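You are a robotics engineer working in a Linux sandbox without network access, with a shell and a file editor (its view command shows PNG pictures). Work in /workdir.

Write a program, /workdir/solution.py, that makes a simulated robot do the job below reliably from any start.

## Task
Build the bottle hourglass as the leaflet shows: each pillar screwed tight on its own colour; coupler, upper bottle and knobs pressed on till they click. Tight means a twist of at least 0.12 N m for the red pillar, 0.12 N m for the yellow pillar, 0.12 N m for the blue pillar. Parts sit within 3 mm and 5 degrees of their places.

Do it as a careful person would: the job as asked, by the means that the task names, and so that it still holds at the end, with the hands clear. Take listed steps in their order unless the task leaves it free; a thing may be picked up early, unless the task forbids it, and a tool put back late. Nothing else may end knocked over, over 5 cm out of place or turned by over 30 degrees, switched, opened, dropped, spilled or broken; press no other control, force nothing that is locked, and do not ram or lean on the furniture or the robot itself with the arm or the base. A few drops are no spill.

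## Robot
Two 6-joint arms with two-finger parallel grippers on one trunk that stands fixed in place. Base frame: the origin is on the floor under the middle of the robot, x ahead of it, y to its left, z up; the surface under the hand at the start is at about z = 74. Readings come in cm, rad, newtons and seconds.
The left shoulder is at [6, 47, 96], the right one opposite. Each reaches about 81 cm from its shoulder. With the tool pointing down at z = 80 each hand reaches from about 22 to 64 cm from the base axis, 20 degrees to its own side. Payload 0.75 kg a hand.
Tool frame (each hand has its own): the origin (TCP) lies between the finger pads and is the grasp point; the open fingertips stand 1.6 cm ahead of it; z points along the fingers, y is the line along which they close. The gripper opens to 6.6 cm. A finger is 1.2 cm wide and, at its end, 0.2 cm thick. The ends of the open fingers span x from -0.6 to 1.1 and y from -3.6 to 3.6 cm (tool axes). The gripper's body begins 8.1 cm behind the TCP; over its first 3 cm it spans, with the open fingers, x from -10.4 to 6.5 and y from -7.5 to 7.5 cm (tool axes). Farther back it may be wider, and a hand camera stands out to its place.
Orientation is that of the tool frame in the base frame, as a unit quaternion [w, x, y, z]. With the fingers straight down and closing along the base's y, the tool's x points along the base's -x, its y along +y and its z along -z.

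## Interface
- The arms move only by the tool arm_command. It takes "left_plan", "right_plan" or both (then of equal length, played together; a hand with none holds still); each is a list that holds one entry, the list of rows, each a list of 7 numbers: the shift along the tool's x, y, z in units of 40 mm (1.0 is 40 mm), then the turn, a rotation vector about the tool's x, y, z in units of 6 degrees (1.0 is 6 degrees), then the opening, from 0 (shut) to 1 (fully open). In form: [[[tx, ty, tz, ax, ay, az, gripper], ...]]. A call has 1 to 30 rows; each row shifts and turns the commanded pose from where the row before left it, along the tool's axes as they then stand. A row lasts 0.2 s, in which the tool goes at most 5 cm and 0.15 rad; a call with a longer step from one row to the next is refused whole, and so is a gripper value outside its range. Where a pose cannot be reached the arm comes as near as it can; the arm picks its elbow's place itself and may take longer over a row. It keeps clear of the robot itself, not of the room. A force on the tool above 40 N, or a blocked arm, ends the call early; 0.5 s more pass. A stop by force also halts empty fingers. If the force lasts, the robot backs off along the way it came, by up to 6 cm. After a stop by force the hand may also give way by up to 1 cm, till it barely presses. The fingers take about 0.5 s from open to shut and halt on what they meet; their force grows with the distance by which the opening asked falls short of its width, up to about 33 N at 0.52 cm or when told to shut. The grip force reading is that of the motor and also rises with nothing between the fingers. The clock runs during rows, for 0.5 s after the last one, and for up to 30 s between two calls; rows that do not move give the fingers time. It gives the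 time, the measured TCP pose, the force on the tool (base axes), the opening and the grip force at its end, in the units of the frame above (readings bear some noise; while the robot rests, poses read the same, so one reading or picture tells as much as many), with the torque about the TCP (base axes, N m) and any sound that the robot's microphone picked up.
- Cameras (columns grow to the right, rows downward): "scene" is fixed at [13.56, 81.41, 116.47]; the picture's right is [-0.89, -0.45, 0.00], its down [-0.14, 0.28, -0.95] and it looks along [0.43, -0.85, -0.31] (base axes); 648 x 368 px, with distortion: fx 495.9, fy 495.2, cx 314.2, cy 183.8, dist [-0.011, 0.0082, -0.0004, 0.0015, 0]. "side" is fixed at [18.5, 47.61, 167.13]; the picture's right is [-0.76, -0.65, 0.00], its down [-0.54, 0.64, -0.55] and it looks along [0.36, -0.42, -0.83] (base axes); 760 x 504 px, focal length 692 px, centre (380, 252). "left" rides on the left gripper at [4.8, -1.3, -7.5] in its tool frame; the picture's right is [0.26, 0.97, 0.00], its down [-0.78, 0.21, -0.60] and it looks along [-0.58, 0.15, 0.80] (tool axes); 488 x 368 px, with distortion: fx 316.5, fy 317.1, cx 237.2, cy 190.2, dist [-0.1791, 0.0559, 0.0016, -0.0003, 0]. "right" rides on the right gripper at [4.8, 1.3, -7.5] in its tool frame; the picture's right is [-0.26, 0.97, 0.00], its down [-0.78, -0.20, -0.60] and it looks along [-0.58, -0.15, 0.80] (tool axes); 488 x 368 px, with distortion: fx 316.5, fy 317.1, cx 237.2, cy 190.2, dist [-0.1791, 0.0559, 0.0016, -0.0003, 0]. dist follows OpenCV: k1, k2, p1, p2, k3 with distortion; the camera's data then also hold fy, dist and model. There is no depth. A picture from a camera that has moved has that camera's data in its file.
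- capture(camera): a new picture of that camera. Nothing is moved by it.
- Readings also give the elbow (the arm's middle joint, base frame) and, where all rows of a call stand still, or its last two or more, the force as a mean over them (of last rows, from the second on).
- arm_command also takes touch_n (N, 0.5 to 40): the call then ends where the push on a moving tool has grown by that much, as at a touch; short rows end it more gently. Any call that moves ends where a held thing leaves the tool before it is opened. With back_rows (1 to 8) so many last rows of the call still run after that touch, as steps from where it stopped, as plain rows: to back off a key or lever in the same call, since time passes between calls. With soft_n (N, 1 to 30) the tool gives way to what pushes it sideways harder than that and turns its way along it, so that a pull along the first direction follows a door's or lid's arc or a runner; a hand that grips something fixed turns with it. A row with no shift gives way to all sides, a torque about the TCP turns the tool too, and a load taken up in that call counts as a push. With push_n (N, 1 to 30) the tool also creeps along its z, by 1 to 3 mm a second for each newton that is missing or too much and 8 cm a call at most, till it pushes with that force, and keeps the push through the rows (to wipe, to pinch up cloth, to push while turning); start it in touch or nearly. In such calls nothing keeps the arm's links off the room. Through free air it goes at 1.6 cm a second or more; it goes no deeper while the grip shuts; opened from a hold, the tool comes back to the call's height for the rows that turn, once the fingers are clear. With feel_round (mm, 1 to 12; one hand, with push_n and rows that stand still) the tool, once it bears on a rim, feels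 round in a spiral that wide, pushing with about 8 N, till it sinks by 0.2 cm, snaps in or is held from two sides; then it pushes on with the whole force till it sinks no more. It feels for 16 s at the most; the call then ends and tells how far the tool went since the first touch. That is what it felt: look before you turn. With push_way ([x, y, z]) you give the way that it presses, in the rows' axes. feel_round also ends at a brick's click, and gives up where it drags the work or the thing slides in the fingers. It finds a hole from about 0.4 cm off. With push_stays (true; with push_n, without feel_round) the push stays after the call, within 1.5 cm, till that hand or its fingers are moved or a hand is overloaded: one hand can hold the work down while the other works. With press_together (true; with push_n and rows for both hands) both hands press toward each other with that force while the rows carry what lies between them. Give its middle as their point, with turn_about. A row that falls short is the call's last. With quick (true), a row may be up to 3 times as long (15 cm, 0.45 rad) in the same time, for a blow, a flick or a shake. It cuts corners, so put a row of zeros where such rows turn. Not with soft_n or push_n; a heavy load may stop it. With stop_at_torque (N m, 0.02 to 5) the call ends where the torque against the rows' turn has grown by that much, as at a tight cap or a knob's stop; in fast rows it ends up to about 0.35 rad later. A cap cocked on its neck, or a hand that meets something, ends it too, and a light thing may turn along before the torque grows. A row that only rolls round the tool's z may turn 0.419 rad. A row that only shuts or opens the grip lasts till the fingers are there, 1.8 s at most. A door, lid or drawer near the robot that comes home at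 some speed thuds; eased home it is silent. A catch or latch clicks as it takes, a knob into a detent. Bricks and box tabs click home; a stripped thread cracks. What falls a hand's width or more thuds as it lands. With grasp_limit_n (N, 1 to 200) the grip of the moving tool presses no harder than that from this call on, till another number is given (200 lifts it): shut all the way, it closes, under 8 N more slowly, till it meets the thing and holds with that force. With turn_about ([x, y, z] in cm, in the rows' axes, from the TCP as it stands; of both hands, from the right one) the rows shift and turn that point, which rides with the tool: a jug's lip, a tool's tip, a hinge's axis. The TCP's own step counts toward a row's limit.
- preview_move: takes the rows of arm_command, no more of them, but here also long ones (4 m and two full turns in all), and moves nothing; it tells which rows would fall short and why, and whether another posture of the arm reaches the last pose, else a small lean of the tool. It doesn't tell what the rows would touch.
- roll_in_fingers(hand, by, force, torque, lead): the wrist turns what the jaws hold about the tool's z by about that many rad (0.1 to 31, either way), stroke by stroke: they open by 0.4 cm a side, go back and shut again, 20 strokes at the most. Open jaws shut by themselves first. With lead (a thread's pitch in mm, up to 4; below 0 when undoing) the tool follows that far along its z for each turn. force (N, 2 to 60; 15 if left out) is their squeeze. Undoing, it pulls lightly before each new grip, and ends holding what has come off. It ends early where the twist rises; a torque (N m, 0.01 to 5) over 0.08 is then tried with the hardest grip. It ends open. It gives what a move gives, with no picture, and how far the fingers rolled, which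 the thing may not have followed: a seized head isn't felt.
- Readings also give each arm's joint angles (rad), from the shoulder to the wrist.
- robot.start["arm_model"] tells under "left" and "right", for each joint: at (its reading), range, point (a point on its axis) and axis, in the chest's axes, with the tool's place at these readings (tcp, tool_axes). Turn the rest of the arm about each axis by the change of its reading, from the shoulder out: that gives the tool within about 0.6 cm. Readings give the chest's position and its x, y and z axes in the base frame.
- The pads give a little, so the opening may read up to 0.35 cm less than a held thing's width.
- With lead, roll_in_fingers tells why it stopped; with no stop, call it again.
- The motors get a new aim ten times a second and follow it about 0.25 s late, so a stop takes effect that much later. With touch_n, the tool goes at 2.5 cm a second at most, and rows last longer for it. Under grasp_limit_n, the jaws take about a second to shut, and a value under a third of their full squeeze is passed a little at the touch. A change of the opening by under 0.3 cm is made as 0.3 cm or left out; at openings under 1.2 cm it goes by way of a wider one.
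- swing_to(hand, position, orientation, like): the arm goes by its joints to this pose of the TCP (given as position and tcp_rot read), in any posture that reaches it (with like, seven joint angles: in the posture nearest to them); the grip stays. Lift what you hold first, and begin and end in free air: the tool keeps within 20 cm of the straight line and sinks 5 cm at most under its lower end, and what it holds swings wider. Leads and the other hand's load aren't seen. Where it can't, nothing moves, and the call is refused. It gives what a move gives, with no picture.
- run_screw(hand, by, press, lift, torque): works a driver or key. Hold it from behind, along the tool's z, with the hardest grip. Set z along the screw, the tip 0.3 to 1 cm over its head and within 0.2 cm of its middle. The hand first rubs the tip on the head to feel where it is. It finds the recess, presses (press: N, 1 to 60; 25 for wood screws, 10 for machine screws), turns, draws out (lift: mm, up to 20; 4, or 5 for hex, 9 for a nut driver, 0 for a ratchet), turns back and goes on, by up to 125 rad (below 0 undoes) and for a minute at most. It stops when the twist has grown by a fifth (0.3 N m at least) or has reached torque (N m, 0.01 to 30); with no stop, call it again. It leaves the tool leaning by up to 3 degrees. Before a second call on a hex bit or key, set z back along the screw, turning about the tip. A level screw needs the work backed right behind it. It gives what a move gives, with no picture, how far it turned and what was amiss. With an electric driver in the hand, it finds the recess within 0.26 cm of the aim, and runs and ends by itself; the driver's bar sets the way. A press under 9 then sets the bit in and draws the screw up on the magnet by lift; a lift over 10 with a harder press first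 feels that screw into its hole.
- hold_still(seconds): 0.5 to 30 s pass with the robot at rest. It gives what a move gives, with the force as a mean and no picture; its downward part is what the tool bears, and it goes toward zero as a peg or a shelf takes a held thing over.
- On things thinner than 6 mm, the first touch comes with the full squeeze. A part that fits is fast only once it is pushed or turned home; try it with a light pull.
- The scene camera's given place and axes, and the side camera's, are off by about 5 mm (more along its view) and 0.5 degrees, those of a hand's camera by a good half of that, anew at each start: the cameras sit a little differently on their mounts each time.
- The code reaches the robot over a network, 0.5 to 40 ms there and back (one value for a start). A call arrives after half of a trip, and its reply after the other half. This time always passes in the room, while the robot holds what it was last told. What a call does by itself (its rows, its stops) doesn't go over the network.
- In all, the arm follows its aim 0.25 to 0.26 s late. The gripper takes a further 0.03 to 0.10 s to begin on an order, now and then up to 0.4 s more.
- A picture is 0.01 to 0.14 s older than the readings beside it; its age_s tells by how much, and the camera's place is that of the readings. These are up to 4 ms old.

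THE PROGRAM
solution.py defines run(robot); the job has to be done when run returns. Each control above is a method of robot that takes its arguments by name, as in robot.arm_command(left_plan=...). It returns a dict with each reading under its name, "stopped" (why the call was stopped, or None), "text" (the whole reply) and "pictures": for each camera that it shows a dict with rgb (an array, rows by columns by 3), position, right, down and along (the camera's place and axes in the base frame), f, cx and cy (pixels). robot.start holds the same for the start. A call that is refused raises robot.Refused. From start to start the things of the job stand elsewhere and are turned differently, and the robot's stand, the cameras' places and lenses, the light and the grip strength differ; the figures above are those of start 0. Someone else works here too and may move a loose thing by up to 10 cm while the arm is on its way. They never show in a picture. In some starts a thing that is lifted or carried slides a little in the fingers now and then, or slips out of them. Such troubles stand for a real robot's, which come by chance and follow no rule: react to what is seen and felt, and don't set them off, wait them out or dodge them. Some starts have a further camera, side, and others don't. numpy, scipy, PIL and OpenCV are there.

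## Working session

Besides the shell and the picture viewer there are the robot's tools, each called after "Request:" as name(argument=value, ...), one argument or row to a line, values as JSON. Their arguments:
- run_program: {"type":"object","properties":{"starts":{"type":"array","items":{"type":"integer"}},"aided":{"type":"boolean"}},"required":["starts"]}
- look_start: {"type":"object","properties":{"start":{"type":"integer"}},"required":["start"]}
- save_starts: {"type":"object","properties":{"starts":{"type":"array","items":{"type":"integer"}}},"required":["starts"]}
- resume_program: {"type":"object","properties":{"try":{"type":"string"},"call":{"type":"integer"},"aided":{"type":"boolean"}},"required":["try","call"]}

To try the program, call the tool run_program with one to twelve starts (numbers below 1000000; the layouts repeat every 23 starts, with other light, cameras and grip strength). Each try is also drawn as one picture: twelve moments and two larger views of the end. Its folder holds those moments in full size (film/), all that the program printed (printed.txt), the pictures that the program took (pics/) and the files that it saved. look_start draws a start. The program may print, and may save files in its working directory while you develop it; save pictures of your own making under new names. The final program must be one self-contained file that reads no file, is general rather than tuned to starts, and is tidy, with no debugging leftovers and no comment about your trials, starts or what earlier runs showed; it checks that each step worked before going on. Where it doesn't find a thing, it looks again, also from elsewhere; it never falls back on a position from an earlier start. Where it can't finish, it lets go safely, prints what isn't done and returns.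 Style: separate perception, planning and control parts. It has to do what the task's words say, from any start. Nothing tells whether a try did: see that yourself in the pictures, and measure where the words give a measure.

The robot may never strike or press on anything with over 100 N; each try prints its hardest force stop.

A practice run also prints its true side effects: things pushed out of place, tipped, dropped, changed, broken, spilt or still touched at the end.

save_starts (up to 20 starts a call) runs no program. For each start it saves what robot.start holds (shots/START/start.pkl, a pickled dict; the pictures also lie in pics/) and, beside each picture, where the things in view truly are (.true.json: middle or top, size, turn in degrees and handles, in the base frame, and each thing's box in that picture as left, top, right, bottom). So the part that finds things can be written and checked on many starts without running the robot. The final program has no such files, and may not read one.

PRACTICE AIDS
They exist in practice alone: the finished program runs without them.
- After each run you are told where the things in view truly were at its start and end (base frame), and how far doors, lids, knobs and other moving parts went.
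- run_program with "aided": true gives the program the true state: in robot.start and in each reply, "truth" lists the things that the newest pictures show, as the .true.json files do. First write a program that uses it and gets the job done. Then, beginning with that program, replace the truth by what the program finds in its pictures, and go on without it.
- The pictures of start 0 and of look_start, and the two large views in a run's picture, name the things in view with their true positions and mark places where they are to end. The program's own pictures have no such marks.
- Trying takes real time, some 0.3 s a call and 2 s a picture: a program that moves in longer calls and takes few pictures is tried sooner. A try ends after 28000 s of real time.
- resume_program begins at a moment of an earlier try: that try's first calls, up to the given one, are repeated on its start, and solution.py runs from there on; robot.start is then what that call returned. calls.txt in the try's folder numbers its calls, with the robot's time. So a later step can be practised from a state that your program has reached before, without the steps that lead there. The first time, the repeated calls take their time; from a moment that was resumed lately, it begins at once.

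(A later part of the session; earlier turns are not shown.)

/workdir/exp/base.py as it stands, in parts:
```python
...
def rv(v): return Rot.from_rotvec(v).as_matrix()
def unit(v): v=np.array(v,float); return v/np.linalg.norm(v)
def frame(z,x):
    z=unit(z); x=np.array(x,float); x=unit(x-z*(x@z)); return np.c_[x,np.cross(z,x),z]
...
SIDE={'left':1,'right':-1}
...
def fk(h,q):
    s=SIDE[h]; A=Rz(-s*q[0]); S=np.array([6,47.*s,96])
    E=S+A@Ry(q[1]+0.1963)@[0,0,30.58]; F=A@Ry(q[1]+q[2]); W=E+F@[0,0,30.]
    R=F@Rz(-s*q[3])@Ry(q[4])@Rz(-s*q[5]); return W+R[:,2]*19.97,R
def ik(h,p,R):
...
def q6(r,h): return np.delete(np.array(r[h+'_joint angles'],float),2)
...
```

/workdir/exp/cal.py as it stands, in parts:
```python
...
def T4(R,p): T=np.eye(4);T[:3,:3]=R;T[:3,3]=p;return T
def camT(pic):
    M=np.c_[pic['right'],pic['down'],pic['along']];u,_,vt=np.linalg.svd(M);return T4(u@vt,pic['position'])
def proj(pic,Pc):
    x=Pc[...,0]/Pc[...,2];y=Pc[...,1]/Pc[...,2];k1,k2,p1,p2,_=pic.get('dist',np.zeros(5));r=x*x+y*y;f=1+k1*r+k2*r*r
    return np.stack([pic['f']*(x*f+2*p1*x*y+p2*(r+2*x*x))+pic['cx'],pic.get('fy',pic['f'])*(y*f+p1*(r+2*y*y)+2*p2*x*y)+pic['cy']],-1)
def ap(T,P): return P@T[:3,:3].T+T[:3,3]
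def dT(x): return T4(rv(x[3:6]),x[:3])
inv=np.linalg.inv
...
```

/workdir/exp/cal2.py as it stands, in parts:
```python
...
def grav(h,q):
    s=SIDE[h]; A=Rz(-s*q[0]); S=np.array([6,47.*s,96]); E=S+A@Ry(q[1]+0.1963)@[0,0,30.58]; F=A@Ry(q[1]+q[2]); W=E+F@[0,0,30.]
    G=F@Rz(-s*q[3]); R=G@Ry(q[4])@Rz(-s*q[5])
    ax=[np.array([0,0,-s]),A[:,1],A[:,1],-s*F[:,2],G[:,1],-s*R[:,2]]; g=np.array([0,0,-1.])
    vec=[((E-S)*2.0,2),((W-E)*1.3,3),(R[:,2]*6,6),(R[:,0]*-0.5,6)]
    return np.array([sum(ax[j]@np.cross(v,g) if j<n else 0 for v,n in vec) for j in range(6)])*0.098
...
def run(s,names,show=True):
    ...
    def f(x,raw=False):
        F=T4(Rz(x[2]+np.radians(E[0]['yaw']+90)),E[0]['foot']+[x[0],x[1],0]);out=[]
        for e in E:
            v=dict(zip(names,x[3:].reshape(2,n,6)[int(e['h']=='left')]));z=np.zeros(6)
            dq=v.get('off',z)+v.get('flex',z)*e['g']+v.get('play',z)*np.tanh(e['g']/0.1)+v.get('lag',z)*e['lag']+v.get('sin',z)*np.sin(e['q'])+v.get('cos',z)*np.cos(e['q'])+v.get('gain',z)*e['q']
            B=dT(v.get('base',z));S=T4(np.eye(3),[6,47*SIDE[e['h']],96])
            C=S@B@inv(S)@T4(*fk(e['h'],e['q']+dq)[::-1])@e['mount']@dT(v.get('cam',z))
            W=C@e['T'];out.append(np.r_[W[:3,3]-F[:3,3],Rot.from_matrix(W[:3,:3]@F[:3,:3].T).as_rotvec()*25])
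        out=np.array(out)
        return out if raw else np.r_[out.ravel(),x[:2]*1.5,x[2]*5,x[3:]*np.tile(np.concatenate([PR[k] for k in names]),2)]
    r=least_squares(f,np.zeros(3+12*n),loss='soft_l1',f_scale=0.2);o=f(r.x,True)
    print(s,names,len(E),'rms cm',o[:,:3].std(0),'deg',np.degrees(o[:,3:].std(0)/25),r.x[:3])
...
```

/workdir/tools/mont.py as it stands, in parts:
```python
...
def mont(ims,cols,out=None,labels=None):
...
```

View /workdir/v/a.png

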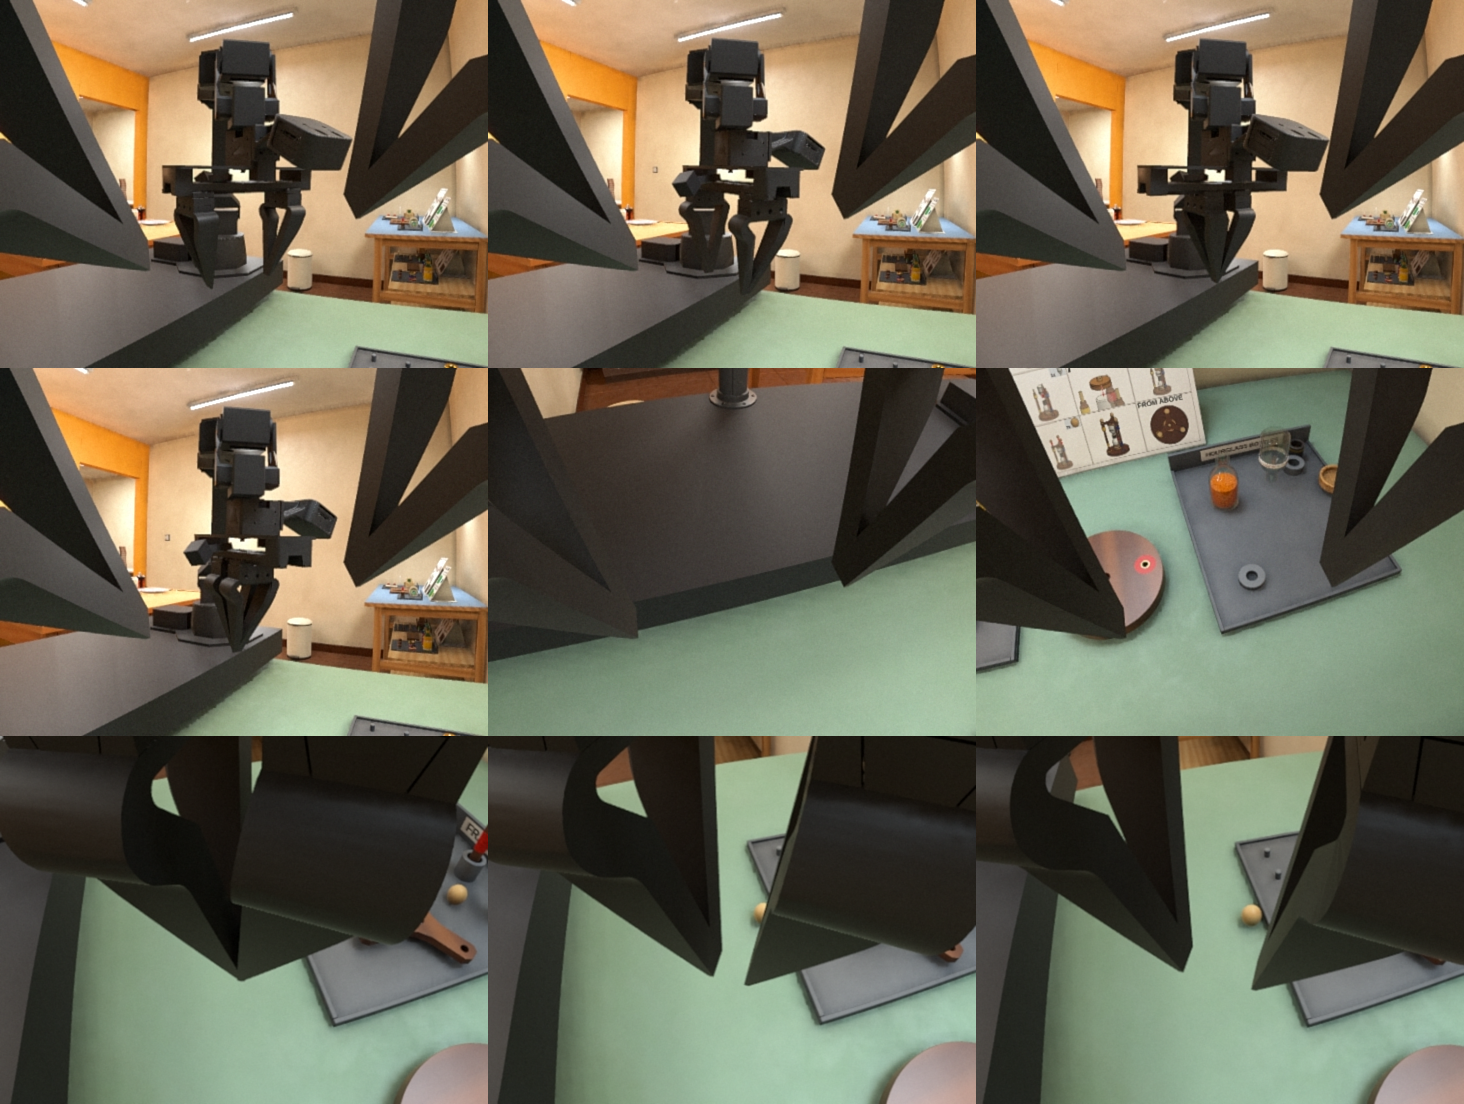

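```bash
cd /workdir
cat > /tmp/t.py <<'E'
__name__='x'
exec(open('exp/cal2.py').read().split('for s in [0,1,23]')[0])
d=pickle.load(open('runs/006_start0/log.pkl','rb'))
np.set_printoptions(precision=4)
# nominal constants
for s in (0,5,8):
  r=pickle.load(open(f'shots/{s}/start.pkl','rb'))
  for h in SIDE:
    m=r['arm_model'][h];P=np.array(m['point']);q=np.array(m['at']);u=P[3]-P[1];f=P[5]-P[3];t=np.array(m['tcp'])-P[5];ax=np.array(m['tool_axes'])
    print(np.linalg.norm(u),np.arccos(unit(u)[2])-q[1],np.linalg.norm(f),np.arccos(unit(f)[2])-q[1]-q[3],ax@t,(fk(h,np.delete(q,2))[0]-m['tcp']-np.array(r['chest position'])),Rot.from_matrix(fk(h,np.delete(q,2))[1].T@ax.T).as_rotvec())
for h in SIDE:
    M=[e['mount'] for e in D if e['h']==h];print(h,np.mean([m[:3,3] for m in M],0),Rot.from_matrix([m[:3,:3] for m in M]).mean().as_rotvec(),np.std([m[:3,3] for m in M],0))
L=[e for e in d['log'] if e['kind']=='big']
for j in range(6):
    X=[];Y=[]
    for e in L:
        q=q6(e['r'],'left')
        if j>=3 and abs(q[4])<0.35: continue
        g=grav('left',q)[j];X.append([g,e['d'][j],e['d'][j]*abs(g)]);Y.append((q-e['q'])[j]*1000)
    X=np.array(X);Y=np.array(Y);c=np.linalg.lstsq(X,Y,rcond=1e-6)[0];print(j,c,(Y-X@c).std(),abs(X[:,0]).max())
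E
python3 /tmp/t.py
```

```text
30.58224321399593 0.19610268012444268 30.00047499623964 6.544741226299777e-05 [ 0.0091  0.0018 19.9731] [-0.0356 -0.0074  0.0015] [-0.     -0.0007 -0.0009]
30.591041172212492 0.19605277805937243 29.99938332699524 5.1237713218243996e-05 [ 0.0159 -0.0054 19.9762] [-0.0297  0.0083 -0.0065] [ 0.     -0.0008  0.0007]
30.585617535044147 0.19585858724128505 30.00588442289279 9.266738444280165e-05 [ 0.0095  0.0014 19.9755] [-0.0043  0.0165 -0.0022] [ 0.     -0.0009 -0.0008]
30.586922041944657 0.19594681469551456 29.999014983829053 7.636214633399696e-05 [ 0.0047 -0.0004 19.9759] [-0.0098  0.0258 -0.0044] [-0.0001 -0.0008  0.0008]
30.58463830095102 0.19576265999506903 30.003534791754124 -0.00012913486942545127 [ 0.0072  0.0047 19.9761] [ 0.0136  0.0116 -0.0048] [ 0.     -0.0007 -0.0009]
30.583312443226287 0.19610137461425597 29.99618975803427 -0.00022460996811557443 [ 0.0055 -0.0077 19.9745] [ 0.0081  0.0238 -0.0073] [-0.     -0.0008  0.0008]
left [ 4.7937 -1.2784 -7.5358] [-0.5438 -0.4191  1.2643] [0.0543 0.0349 0.0247]
right [ 4.8074  1.281  -7.4191] [-0.4476 -0.5825  1.7595] [0.0186 0.0225 0.019 ]
0 [ 0.    -4.375  0.   ] 1.7594704338294704 0.0
1 [ 2.9402 -2.528  -1.44  ] 1.9762433722917672 8.456645264262795
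2 [ 2.5589 -2.9897 -1.3015] 2.719039075145529 4.1515579610181925
3 [39.633  -2.6593 22.1218] 3.58367140686403 0.22309088057793627
4 [ 6.198  -2.3197 -1.4355] 3.2489593792066556 0.5626085257661061
5 [-1276.925     -6.3922  1817.4808] 4.541879708997262 0.003826911121633499
```

```bash
cd /workdir; mkdir -p src; cat > src/00_head.py <<'E'
"""Builds the bottle hourglass of the leaflet with two soft-jointed arms and their hand cameras.

Lengths are in cm and angles in rad. A pose is a 4 x 4 matrix in the base frame. The file has
five parts: geometry, models of the parts and the arms, perception, planning and control; the
steps of the leaflet come last.
"""
import itertools
from dataclasses import dataclass, field

import cv2
import numpy as np
from scipy.optimize import least_squares
from scipy.spatial.transform import Rotation

E
cat > src/10_geometry.py <<'E'

# ======================================================================================
# Geometry
# ======================================================================================

UP = np.array([0.0, 0.0, 1.0])
DEG = np.pi / 180


def unit(v):
    v = np.asarray(v, float)
    return v / (np.linalg.norm(v, axis=-1, keepdims=True) + 1e-12)


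def turn(rotation_vector):
    return cv2.Rodrigues(np.asarray(rotation_vector, float))[0]


def turn_vector(matrix):
    return Rotation.from_matrix(matrix).as_rotvec()


def about_y(angle):
    c, s = np.cos(angle), np.sin(angle)
    return np.array([[c, 0, s], [0, 1, 0], [-s, 0, c]])


def about_z(angle):
    c, s = np.cos(angle), np.sin(angle)
    return np.array([[c, -s, 0], [s, c, 0], [0, 0, 1]])


def make_pose(position=(0, 0, 0), rotation=np.eye(3)):
    pose = np.eye(4)
    pose[:3, :3], pose[:3, 3] = rotation, position
    return pose


def small_pose(change):
    """The pose of a shift and a rotation vector, six numbers."""
    return make_pose(change[:3], turn(change[3:6]))


def inverse(pose):
    return make_pose(-pose[:3, :3].T @ pose[:3, 3], pose[:3, :3].T)


def transform(pose, points):
    return np.asarray(points, float) @ pose[:3, :3].T + pose[:3, 3]


def shifted(pose, shift):
    return make_pose(pose[:3, 3] + shift, pose[:3, :3])


def nudged(pose, change):
    """Shifts a pose and turns it about its own origin, both along the outer axes."""
    return make_pose(pose[:3, 3] + change[:3], turn(change[3:6]) @ pose[:3, :3])


def difference(pose, reference):
    """The change that nudges the reference onto the pose."""
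    return np.r_[pose[:3, 3] - reference[:3, 3], turn_vector(pose[:3, :3] @ reference[:3, :3].T)]


def turned_about(pose, point, rotation):
    return make_pose(point + rotation @ (pose[:3, 3] - point), rotation @ pose[:3, :3])


def aligning(source, target):
    """The least rotation that takes one unit vector to another."""
    axis = np.cross(source, target)
    if np.linalg.norm(axis) < 1e-6 and source @ target < 0:
        return turn(np.pi * unit(np.cross(source, [0.6, 0.8, 0.1])))
    return turn(unit(axis) * np.arctan2(np.linalg.norm(axis), source @ target))


def heading(vector):
    return np.arctan2(vector[1], vector[0])


def level(angle):
    return np.array([np.cos(angle), np.sin(angle), 0.0])


def wrapped(angle, period=2 * np.pi):
    return (angle + period / 2) % period - period / 2


def tilt_of(pose):
    return np.arccos(np.clip(pose[2, 2], -1, 1))


def leaning(azimuth, pitch):
    """The turn of a hand that points along an azimuth, pitched down, with its camera below."""
    return about_z(azimuth) @ about_y(np.pi / 2 + pitch)

E
cat > src/25_arm.py <<'E'

class ArmModel:
    """Kinematics of one arm, as its motors read it and as it truly stands.

    The true hand differs from the reading by an offset in each joint and a slight lean of the
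    shoulder; the camera sits a little off its given place. These errors are calibrated.
    """

    ERROR_SPREAD = np.r_[np.array([1.2, 0.7, 0.7, 3, 3, 3]) * DEG,
                         [0.15] * 3, [0.3 * DEG] * 3, [0.3] * 3, [0.3 * DEG] * 3]
    WRIST_SINGULAR = 0.17

    def __init__(self, name, start):
        model = start["arm_model"][name]
        real = [0, 1, 3, 4, 5, 6]
        points, at = np.array(model["point"]), np.array(model["at"])
        self.name = name
        self.side = 1 if name == "left" else -1
        self.shoulder = points[1] + start["chest position"]
        self.limits = np.array(model["range"])[real].T
        self.upper = np.linalg.norm(points[3] - points[1])
        self.fore = np.linalg.norm(points[5] - points[3])
        self.hand = np.linalg.norm(model["tcp"] - points[5])
        outward = level(-self.side * at[0])
        self.crank = np.arctan2((points[3] - points[1]) @ outward, points[3][2] - points[1][2]) - at[1]
        self.mount = inverse(self.read_pose(at[real])) @ camera_pose(start["pictures"][name])
        self.errors = np.zeros(18)

    def chain(self, q):
        """The joints' axes, the elbow, the wrist and the tool's pose."""
        waist = about_z(-self.side * q[0])
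        elbow = self.shoulder + waist @ about_y(q[1] + self.crank)[:, 2] * self.upper
        forearm = waist @ about_y(q[1] + q[2])
        wrist = elbow + forearm[:, 2] * self.fore
        rolled = forearm @ about_z(-self.side * q[3])
        tool = rolled @ about_y(q[4]) @ about_z(-self.side * q[5])
        axes = np.array([-self.side * UP, waist[:, 1], waist[:, 1], -self.side * forearm[:, 2],
                         rolled[:, 1], -self.side * tool[:, 2]])
        return axes, elbow, wrist, make_pose(wrist + tool[:, 2] * self.hand, tool)

    def read_pose(self, q):
        return self.chain(q)[3]

    def jacobian(self, q):
        axes, elbow, wrist, tool = self.chain(q)
        pivots = np.array([self.shoulder, self.shoulder, elbow, wrist, wrist, wrist])
        return np.c_[np.cross(axes, tool[:3, 3] - pivots), axes].T

    def stand(self, errors):
        return make_pose(self.shoulder) @ small_pose(errors[6:12]) @ make_pose(-self.shoulder)

    def true_pose(self, q, errors=None):
        errors = self.errors if errors is None else errors
        return self.stand(errors) @ self.read_pose(q + errors[:6])

    def true_mount(self, errors=None):
        return self.mount @ small_pose((self.errors if errors is None else errors)[12:])

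    def true_camera(self, q, given, errors=None):
        """Where the camera truly is, from the place that comes with its picture."""
        errors = self.errors if errors is None else errors
        return self.true_pose(q, errors) @ inverse(self.read_pose(q)) @ given @ small_pose(errors[12:])

    def postures(self, pose, margin=0.06):
        """The joint readings, elbow up, at which the true hand has this pose."""
        pose = inverse(self.stand(self.errors)) @ pose
        reach = pose[:3, 3] - pose[:3, 2] * self.hand - self.shoulder
        span, a, b = np.linalg.norm(reach), self.upper, self.fore
        if not 15 < span < a + b - 0.35:
            return []
        azimuth, slope = heading(reach), np.arctan2(np.hypot(*reach[:2]), reach[2])
        upper = slope - np.arccos((a * a + span * span - b * b) / (2 * a * span)) - self.crank
        fore = slope + np.arccos((b * b + span * span - a * a) / (2 * b * span))
        wrist = (about_z(azimuth) @ about_y(fore)).T @ pose[:3, :3]
        found = []
        for sign in (1, -1):
            q = np.array([-self.side * azimuth, upper, fore - upper,
                          -self.side * np.arctan2(sign * wrist[1, 2], sign * wrist[0, 2]),
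                          sign * np.arccos(np.clip(wrist[2, 2], -1, 1)),
                          -self.side * np.arctan2(sign * wrist[2, 1], -sign * wrist[2, 0])]) - self.errors[:6]
            if self.within_limits(q, margin):
                found.append(q)
        return found

    def within_limits(self, q, margin=0.06):
        return bool(np.all(q > self.limits[0] + margin) and np.all(q < self.limits[1] - margin))

    def nearest_posture(self, pose, like):
        return min(self.postures(pose), key=lambda q: np.abs(q - like).sum(), default=None)

    def gravity_torques(self, q):
        """The torque of the arm's weight about each joint, N m."""
        axes, elbow, wrist, tool = self.chain(q)
        hand, forearm, upper = 6.0 * tool[:3, 2], 1.3 * (wrist - elbow), 2.0 * (elbow - self.shoulder)
        levers = np.array([hand * 0, hand + forearm + upper, hand + forearm, hand, hand, hand])
        return 0.098 * np.sum(axes * np.cross(levers, -UP), axis=1)


def camera_pose(picture):
    u, _, vt = np.linalg.svd(np.c_[picture["right"], picture["down"], picture["along"]])
    return make_pose(picture["position"], u @ vt)

E
cat > exp/grid.py <<'E'
__name__='x'
exec(open('exp/cal2.py').read().split('for s in [0,1,23]')[0].replace("    return o\n","    return r.x\n"))
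names=['off','cam','base'];X=run(0,names,False)
def calib(h,q):
    v=dict(zip(names,X[3:].reshape(2,3,6)[int(h=='left')]));S=T4(np.eye(3),[6,47*SIDE[h],96])
    return S@dT(v['base'])@inv(S)@T4(*fk(h,q+v['off'])[::-1]),dT(v['cam'])
MOUNT=dict(left=T4(rv([-0.5438,-0.4191,1.2643]),[4.7937,-1.2784,-7.5358]),right=T4(rv([-0.4476,-0.5825,1.7595]),[4.8074,1.281,-7.4191]))
def truecam(h,pic,q):
    T,M=calib(h,q);return T@inv(T4(*fk(h,q)[::-1]))@camT(pic)@M
def plane(pic,C,o,ex,ey,xr,yr,ppc,step=1):
    xs=np.arange(xr[0],xr[1],1/ppc);ys=np.arange(yr[1],yr[0],-1/ppc);P=o+xs[None,:,None]*ex+ys[:,None,None]*ey
    Pc=ap(inv(C),P);uv=proj(pic,Pc).astype(np.float32);uv[(np.hypot(Pc[...,0],Pc[...,1])>1.3*Pc[...,2])]=-9
    im=cv2.remap(np.ascontiguousarray(pic['rgb'][...,::-1]),uv[...,0],uv[...,1],cv2.INTER_CUBIC);im=(255*(im/255.)**0.65).astype(np.uint8);ov=im.copy()
    for x in np.arange(np.ceil(xr[0]/step)*step,xr[1],step):
        u=int(round((x-xr[0])*ppc));cv2.line(ov,(u,0),(u,2000),(255,255,0),1);cv2.putText(im,'%g'%x,(u+2,12),0,0.4,(0,0,255),1)
    for y in np.arange(np.ceil(yr[0]/step)*step,yr[1],step):
        u=int(round((yr[1]-y)*ppc));cv2.line(ov,(0,u),(2000,u),(255,255,0),1);cv2.putText(im,'%g'%y,(2,u-2),0,0.4,(0,0,255),1)
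    return cv2.addWeighted(im,0.7,ov,0.3,0)
E
cat > /tmp/t.py <<'E'
exec(open('exp/grid.py').read())
d=pickle.load(open('runs/006_start0/log.pkl','rb'))['pics'];ims=[]
for e in d[:4]:
    C=truecam('right',e['pic'],q6(e['r'],'right'));T,_=calib('left',q6(e['r'],'left'));print(ap(inv(T),C[:3,3]))
for i,ex,o in((0,[0,1,0],[0,0,0]),(2,[0,1,0],[0,0,0]),(1,[1,0,0],[0,3.3,0]),(1,[1,0,0],[0,0,0])):
    e=d[i];C=truecam('right',e['pic'],q6(e['r'],'right'));T,_=calib('left',q6(e['r'],'left'))
    ims.append(plane(e['pic'],inv(T)@C,np.array(o,float),np.array(ex,float),np.array([0,0,-1.]),(-12,10),(-3,24),30,2))
mont(ims[:2]+ims[3:],3,'v/a.png')
e=d[-2];C=truecam('right',e['pic'],q6(e['r'],'right'));K=np.array([[316.5,0,237.2],[0,317.1,190.2],[0,0,1]])
def ray(pic,C,uv): x=cv2.undistortPoints(np.array([uv],float),K,pic['dist']).ravel();return C[:3,:3]@[x[0],x[1],1]
for uv,z in (((700-488,606-368),74),((800-488,585-368),74)):
    r=ray(e['pic'],C,(487-uv[0],367-uv[1]));print(C[:3,3]+r*(z-C[2,3])/r[2])
for uv in ((700-488,585-368),(800-488,563-368)):
    r=ray(e['pic'],C,(487-uv[0],367-uv[1]));print([C[:3,3]+r*(z-C[2,3])/r[2] for z in (78,80,82,84)])
E
python3 /tmp/t.py
```

```text
0 ['off', 'cam', 'base'] 58 rms cm [0.05 0.04 0.06] deg [0.11 0.12 0.1 ] [0.   0.03 0.01]
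[-25.39 -16.75  -9.69]
[ 16.34 -25.5   -9.97]
[-25.25 -16.62  -9.74]
[ 16.34 -25.39  -9.89]
[ 14.96 -14.47  74.  ]
[15.39 -0.5  74.  ]
[array([ 14.29, -14.05,  78.  ]), array([ 15.53, -14.18,  80.  ]), array([ 16.76, -14.3 ,  82.  ]), array([ 18.  , -14.43,  84.  ])]
[array([14.37, -0.88, 78.  ]), array([15.6 , -1.81, 80.  ]), array([16.84, -2.73, 82.  ]), array([18.07, -3.65, 84.  ])]
```

View /workdir/v/a.png

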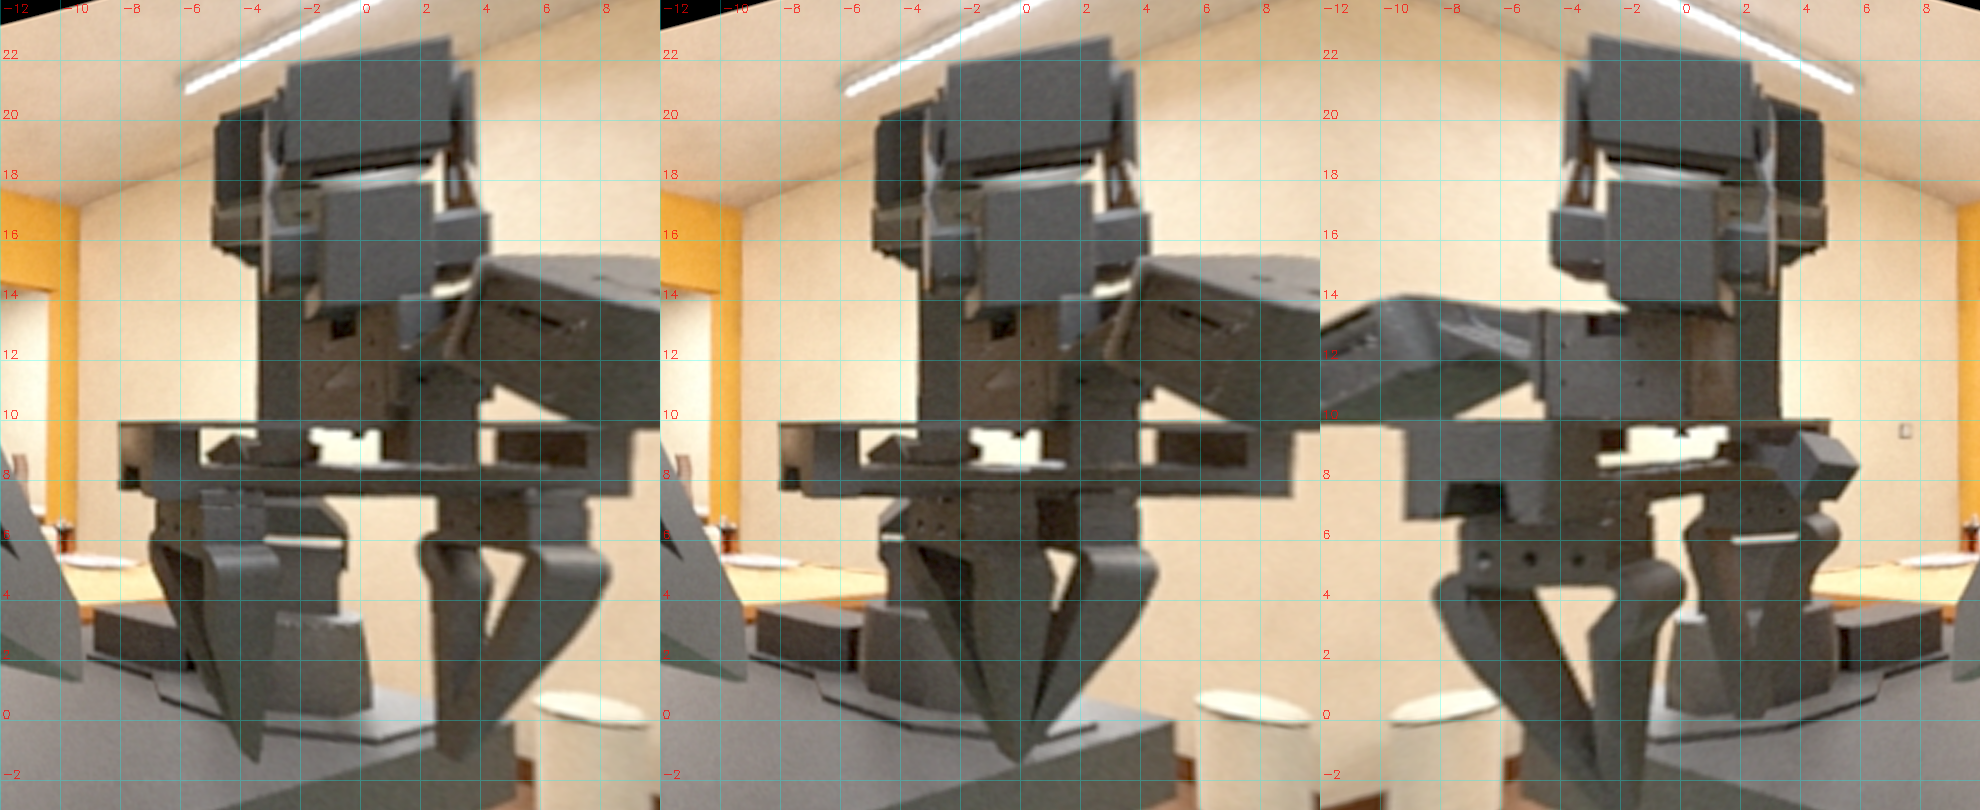

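```bash
cd /workdir
cat > /tmp/t.py <<'E'
exec(open('exp/grid.py').read())
import json
def load(n):
    P='runs/004_start0/pics/'+n;pic=json.load(open(P+'.json'));pic['rgb']=cv2.imread(P+'.png')[...,::-1];h=n[4:]
    T=camT(pic)@inv(MOUNT[h]);qs=ik(h,T[:3,3],T[:3,:3]);Q=dict(zip(['010','012','014','017','019','027','029','032','034','036'],[[.67,.49,1.89,-1.12,.41,1.55],[.44,.44,1.98,-1.22,.24,1.48],[.2,.59,1.75,0,.22,0],[.16,.4,2.14,0,.02,0],[.34,.21,2.44,0,0,0],[.26,.17,1.96,.04,.15,-.04],[.26,.43,1.96,.03,.08,-.03],[.25,.48,1.96,0,.19,0],[.55,.47,1.75,0,.7,0],[.58,.29,2.36,0,0,0]]))
    return pic,truecam(h,pic,np.array(Q[n[:3]]))
def side(n,o,xr,yr,ppc,step=1):
    pic,C=load(n);o=np.array(o,float);d=unit((o-C[:3,3])*[1,1,0]);print(n,C[:3,3]-o);return plane(pic,C,o,np.array([d[1],-d[0],0]),np.array([0,0,1.]),xr,yr,ppc,step)
a=[side('027_left',[65,32,74.7],(-2.5,2.5),(13,23.5),75),side('029_left',[65,32,74.7],(-2.5,2.5),(-.5,10),75),side('012_right',[60.6,-29.7,74.6],(-3,3),(-.5,10),75),side('010_right',[58,-21,74.6],(-3,3),(-.5,10),75)]
b=[side('036_left',[39,24.1,74],(-1.6,1.6),(-.5,3),130,.5),side('017_right',[56.2,-39,74.6],(-3.2,3.2),(-1.5,4),80,1),side('014_right',[64.7,-35.6,74.6],(-2,2),(-.5,4),100,.5)]
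pic,C=load('034_left');b.append(plane(pic,C,np.array([51.6,18.5,76.5]),np.array([0,-1.,0]),np.array([1,0,0.]),(-6.5,6.5),(-7.5,5),36,1))
def row(a): H=max(i.shape[0] for i in a);return np.hstack([np.pad(i,((0,H-i.shape[0]),(0,0),(0,0))) for i in a])
mont([row(a),row(b)],1,'v/a.png');im=cv2.imread('v/a.png');cv2.imwrite('v/a.png',im[:1250])
E
python3 /tmp/t.py
```

```text
0 ['off', 'cam', 'base'] 58 rms cm [0.05 0.04 0.06] deg [0.11 0.12 0.1 ] [0.   0.03 0.01]
027_left [-18.02   2.84  21.83]
029_left [-18.14   3.03  11.16]
012_right [-16.55   0.4   10.77]
010_right [-16.85   0.12  10.57]
036_left [-8.36  5.36  9.34]
017_right [-13.33  -1.27   8.77]
014_right [-13.26  -1.41   9.03]
```

View /workdir/v/a.png

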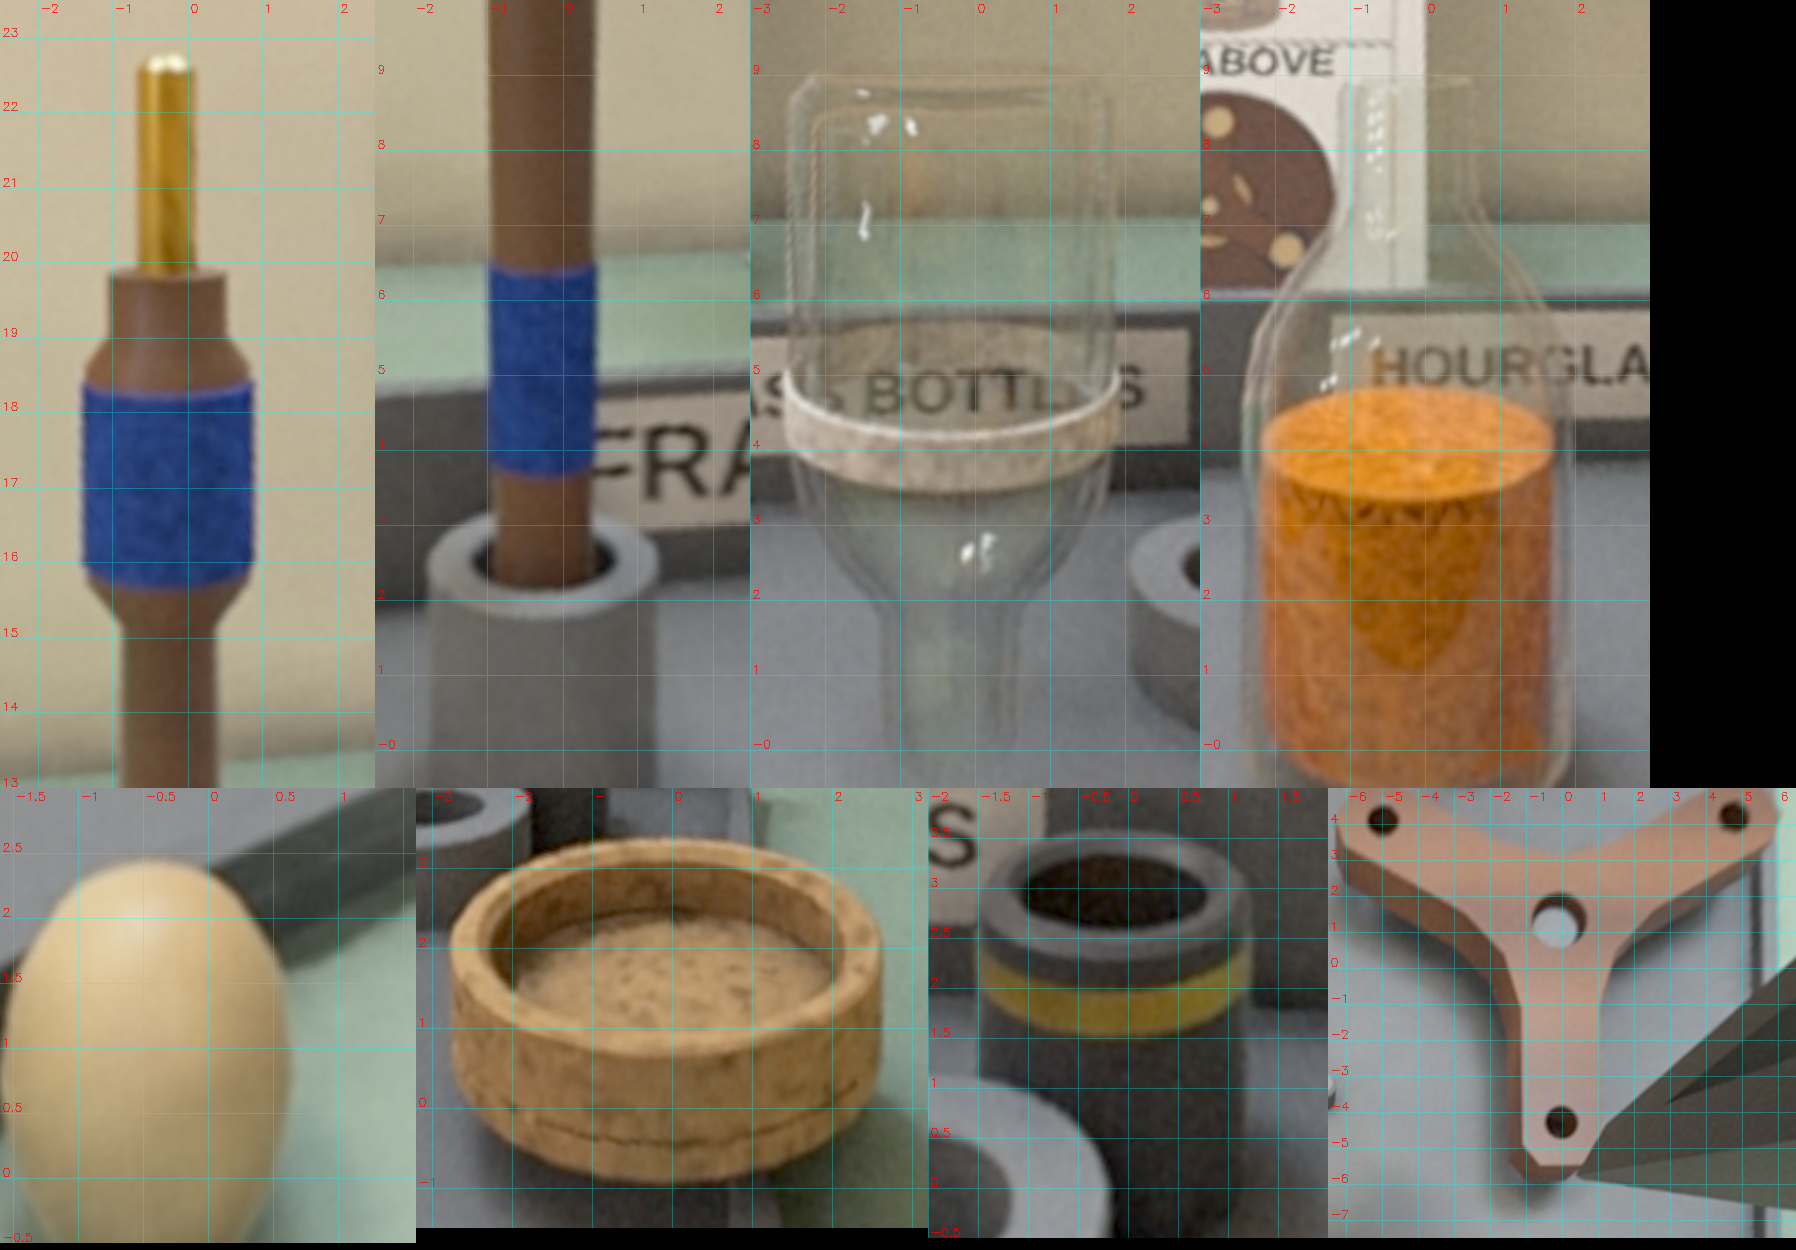

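```bash
cd /workdir; cat > /tmp/t.py <<'E'
exec(open('exp/base.py').read())
for s in range(0,40,2):
  r=pickle.load(open(f'shots/{s}/start.pkl','rb'));o=[]
  for h in SIDE:
    im=cv2.GaussianBlur(r['pictures'][h]['rgb'],(0,0),1.5).astype(float)+1;a=np.log(im[...,0]/im[...,1]);b=np.log(im[...,2]/im[...,1]);v=im[...,1]
    g=(a<-0.1)&(b<-0.03)&(v>70);t=(abs(a)<0.13)&(b>-0.06)&(b<0.25)&(v>70)&(v<170)
    raw=r['pictures'][h]['rgb'][...,1].astype(float)
    o.append('%s green %.2f %.2f v%3.0f | tray %.2f %.2f v%3.0f n%5d| noise %.1f'%(h[0],np.median(a[g]),np.median(b[g]),np.median(v[g]),np.median(a[t]),np.median(b[t]),np.median(v[t]),t.sum(),1.48*np.median(abs(raw-v+1)[g])))
  print(s,*o)
E
python3 /tmp/t.py 2>/dev/null
```

```text
0 l green -0.15 -0.18 v164 | tray -0.02 0.00 v113 n21840| noise 1.5 r green -0.16 -0.16 v171 | tray -0.02 0.02 v111 n16205| noise 1.5
2 l green -0.11 -0.17 v249 | tray 0.04 -0.02 v153 n17420| noise 1.5 r green -0.13 -0.17 v203 | tray 0.01 0.01 v133 n23571| noise 1.5
4 l green -0.14 -0.19 v185 | tray 0.00 -0.03 v123 n23931| noise 1.5 r green -0.12 -0.20 v151 | tray 0.01 -0.01 v 98 n22665| noise 1.5
6 l green -0.10 -0.22 v243 | tray nan nan vnan n    0| noise 1.5 r green -0.14 -0.21 v159 | tray 0.00 -0.04 v100 n15389| noise 1.5
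8 l green -0.10 -0.21 v207 | tray nan nan vnan n    0| noise 1.5 r green -0.16 -0.19 v166 | tray -0.02 -0.01 v115 n14214| noise 1.5
10 l green -0.14 -0.15 v169 | tray 0.01 0.01 v108 n21659| noise 1.5 r green -0.19 -0.11 v173 | tray -0.06 0.07 v114 n33577| noise 1.5
12 l green -0.11 -0.16 v230 | tray 0.03 -0.01 v154 n16903| noise 1.5 r green -0.18 -0.14 v213 | tray -0.05 0.02 v140 n23509| noise 1.5
14 l green -0.12 -0.20 v165 | tray 0.02 -0.04 v116 n13391| noise 1.5 r green -0.19 -0.15 v179 | tray -0.05 0.02 v116 n24403| noise 1.5
16 l green -0.11 -0.19 v224 | tray 0.05 -0.04 v150 n11241| noise 1.5 r green -0.11 -0.26 v133 | tray 0.06 -0.06 v105 n  212| noise 1.5
18 l green -0.23 -0.13 v164 | tray -0.10 0.07 v124 n28785| noise 1.5 r green -0.19 -0.12 v206 | tray -0.05 0.04 v121 n26559| noise 1.5
20 l green -0.11 -0.16 v201 | tray 0.03 0.00 v133 n32139| noise 1.5 r green -0.14 -0.15 v178 | tray 0.00 0.01 v106 n20404| noise 1.5
22 l green -0.20 -0.13 v216 | tray -0.06 0.03 v140 n19898| noise 1.5 r green -0.11 -0.17 v200 | tray 0.03 0.00 v120 n19890| noise 1.5
24 l green -0.16 -0.16 v234 | tray 0.10 0.01 v153 n  363| noise 3.0 r green -0.16 -0.13 v201 | tray -0.03 0.05 v132 n23449| noise 1.5
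26 l green -0.17 -0.16 v164 | tray -0.03 0.03 v116 n37122| noise 1.5 r green -0.15 -0.15 v189 | tray 0.00 0.02 v114 n23806| noise 1.5
28 l green -0.12 -0.21 v196 | tray 0.01 -0.03 v139 n29334| noise 1.5 r green -0.17 -0.17 v180 | tray -0.02 -0.01 v114 n19215| noise 1.5
30 l green -0.11 -0.20 v188 | tray 0.02 -0.05 v145 n15231| noise 1.5 r green -0.11 -0.26 v203 | tray 0.05 -0.01 v150 n   61| noise 1.5
32 l green -0.10 -0.19 v157 | tray 0.07 -0.04 v121 n 9795| noise 1.5 r green -0.14 -0.17 v179 | tray -0.01 0.01 v115 n18325| noise 1.5
34 l green -0.18 -0.13 v228 | tray -0.05 0.03 v153 n14099| noise 1.5 r green -0.20 -0.11 v238 | tray -0.07 0.05 v140 n11597| noise 1.5
36 l green -0.14 -0.17 v203 | tray 0.00 -0.01 v137 n25344| noise 1.5 r green -0.15 -0.16 v175 | tray -0.02 0.02 v117 n19337| noise 1.5
38 l green -0.19 -0.13 v243 | tray -0.06 0.02 v147 n10512| noise 1.5 r green -0.24 -0.11 v194 | tray -0.10 0.06 v135 n21628| noise 1.5
```

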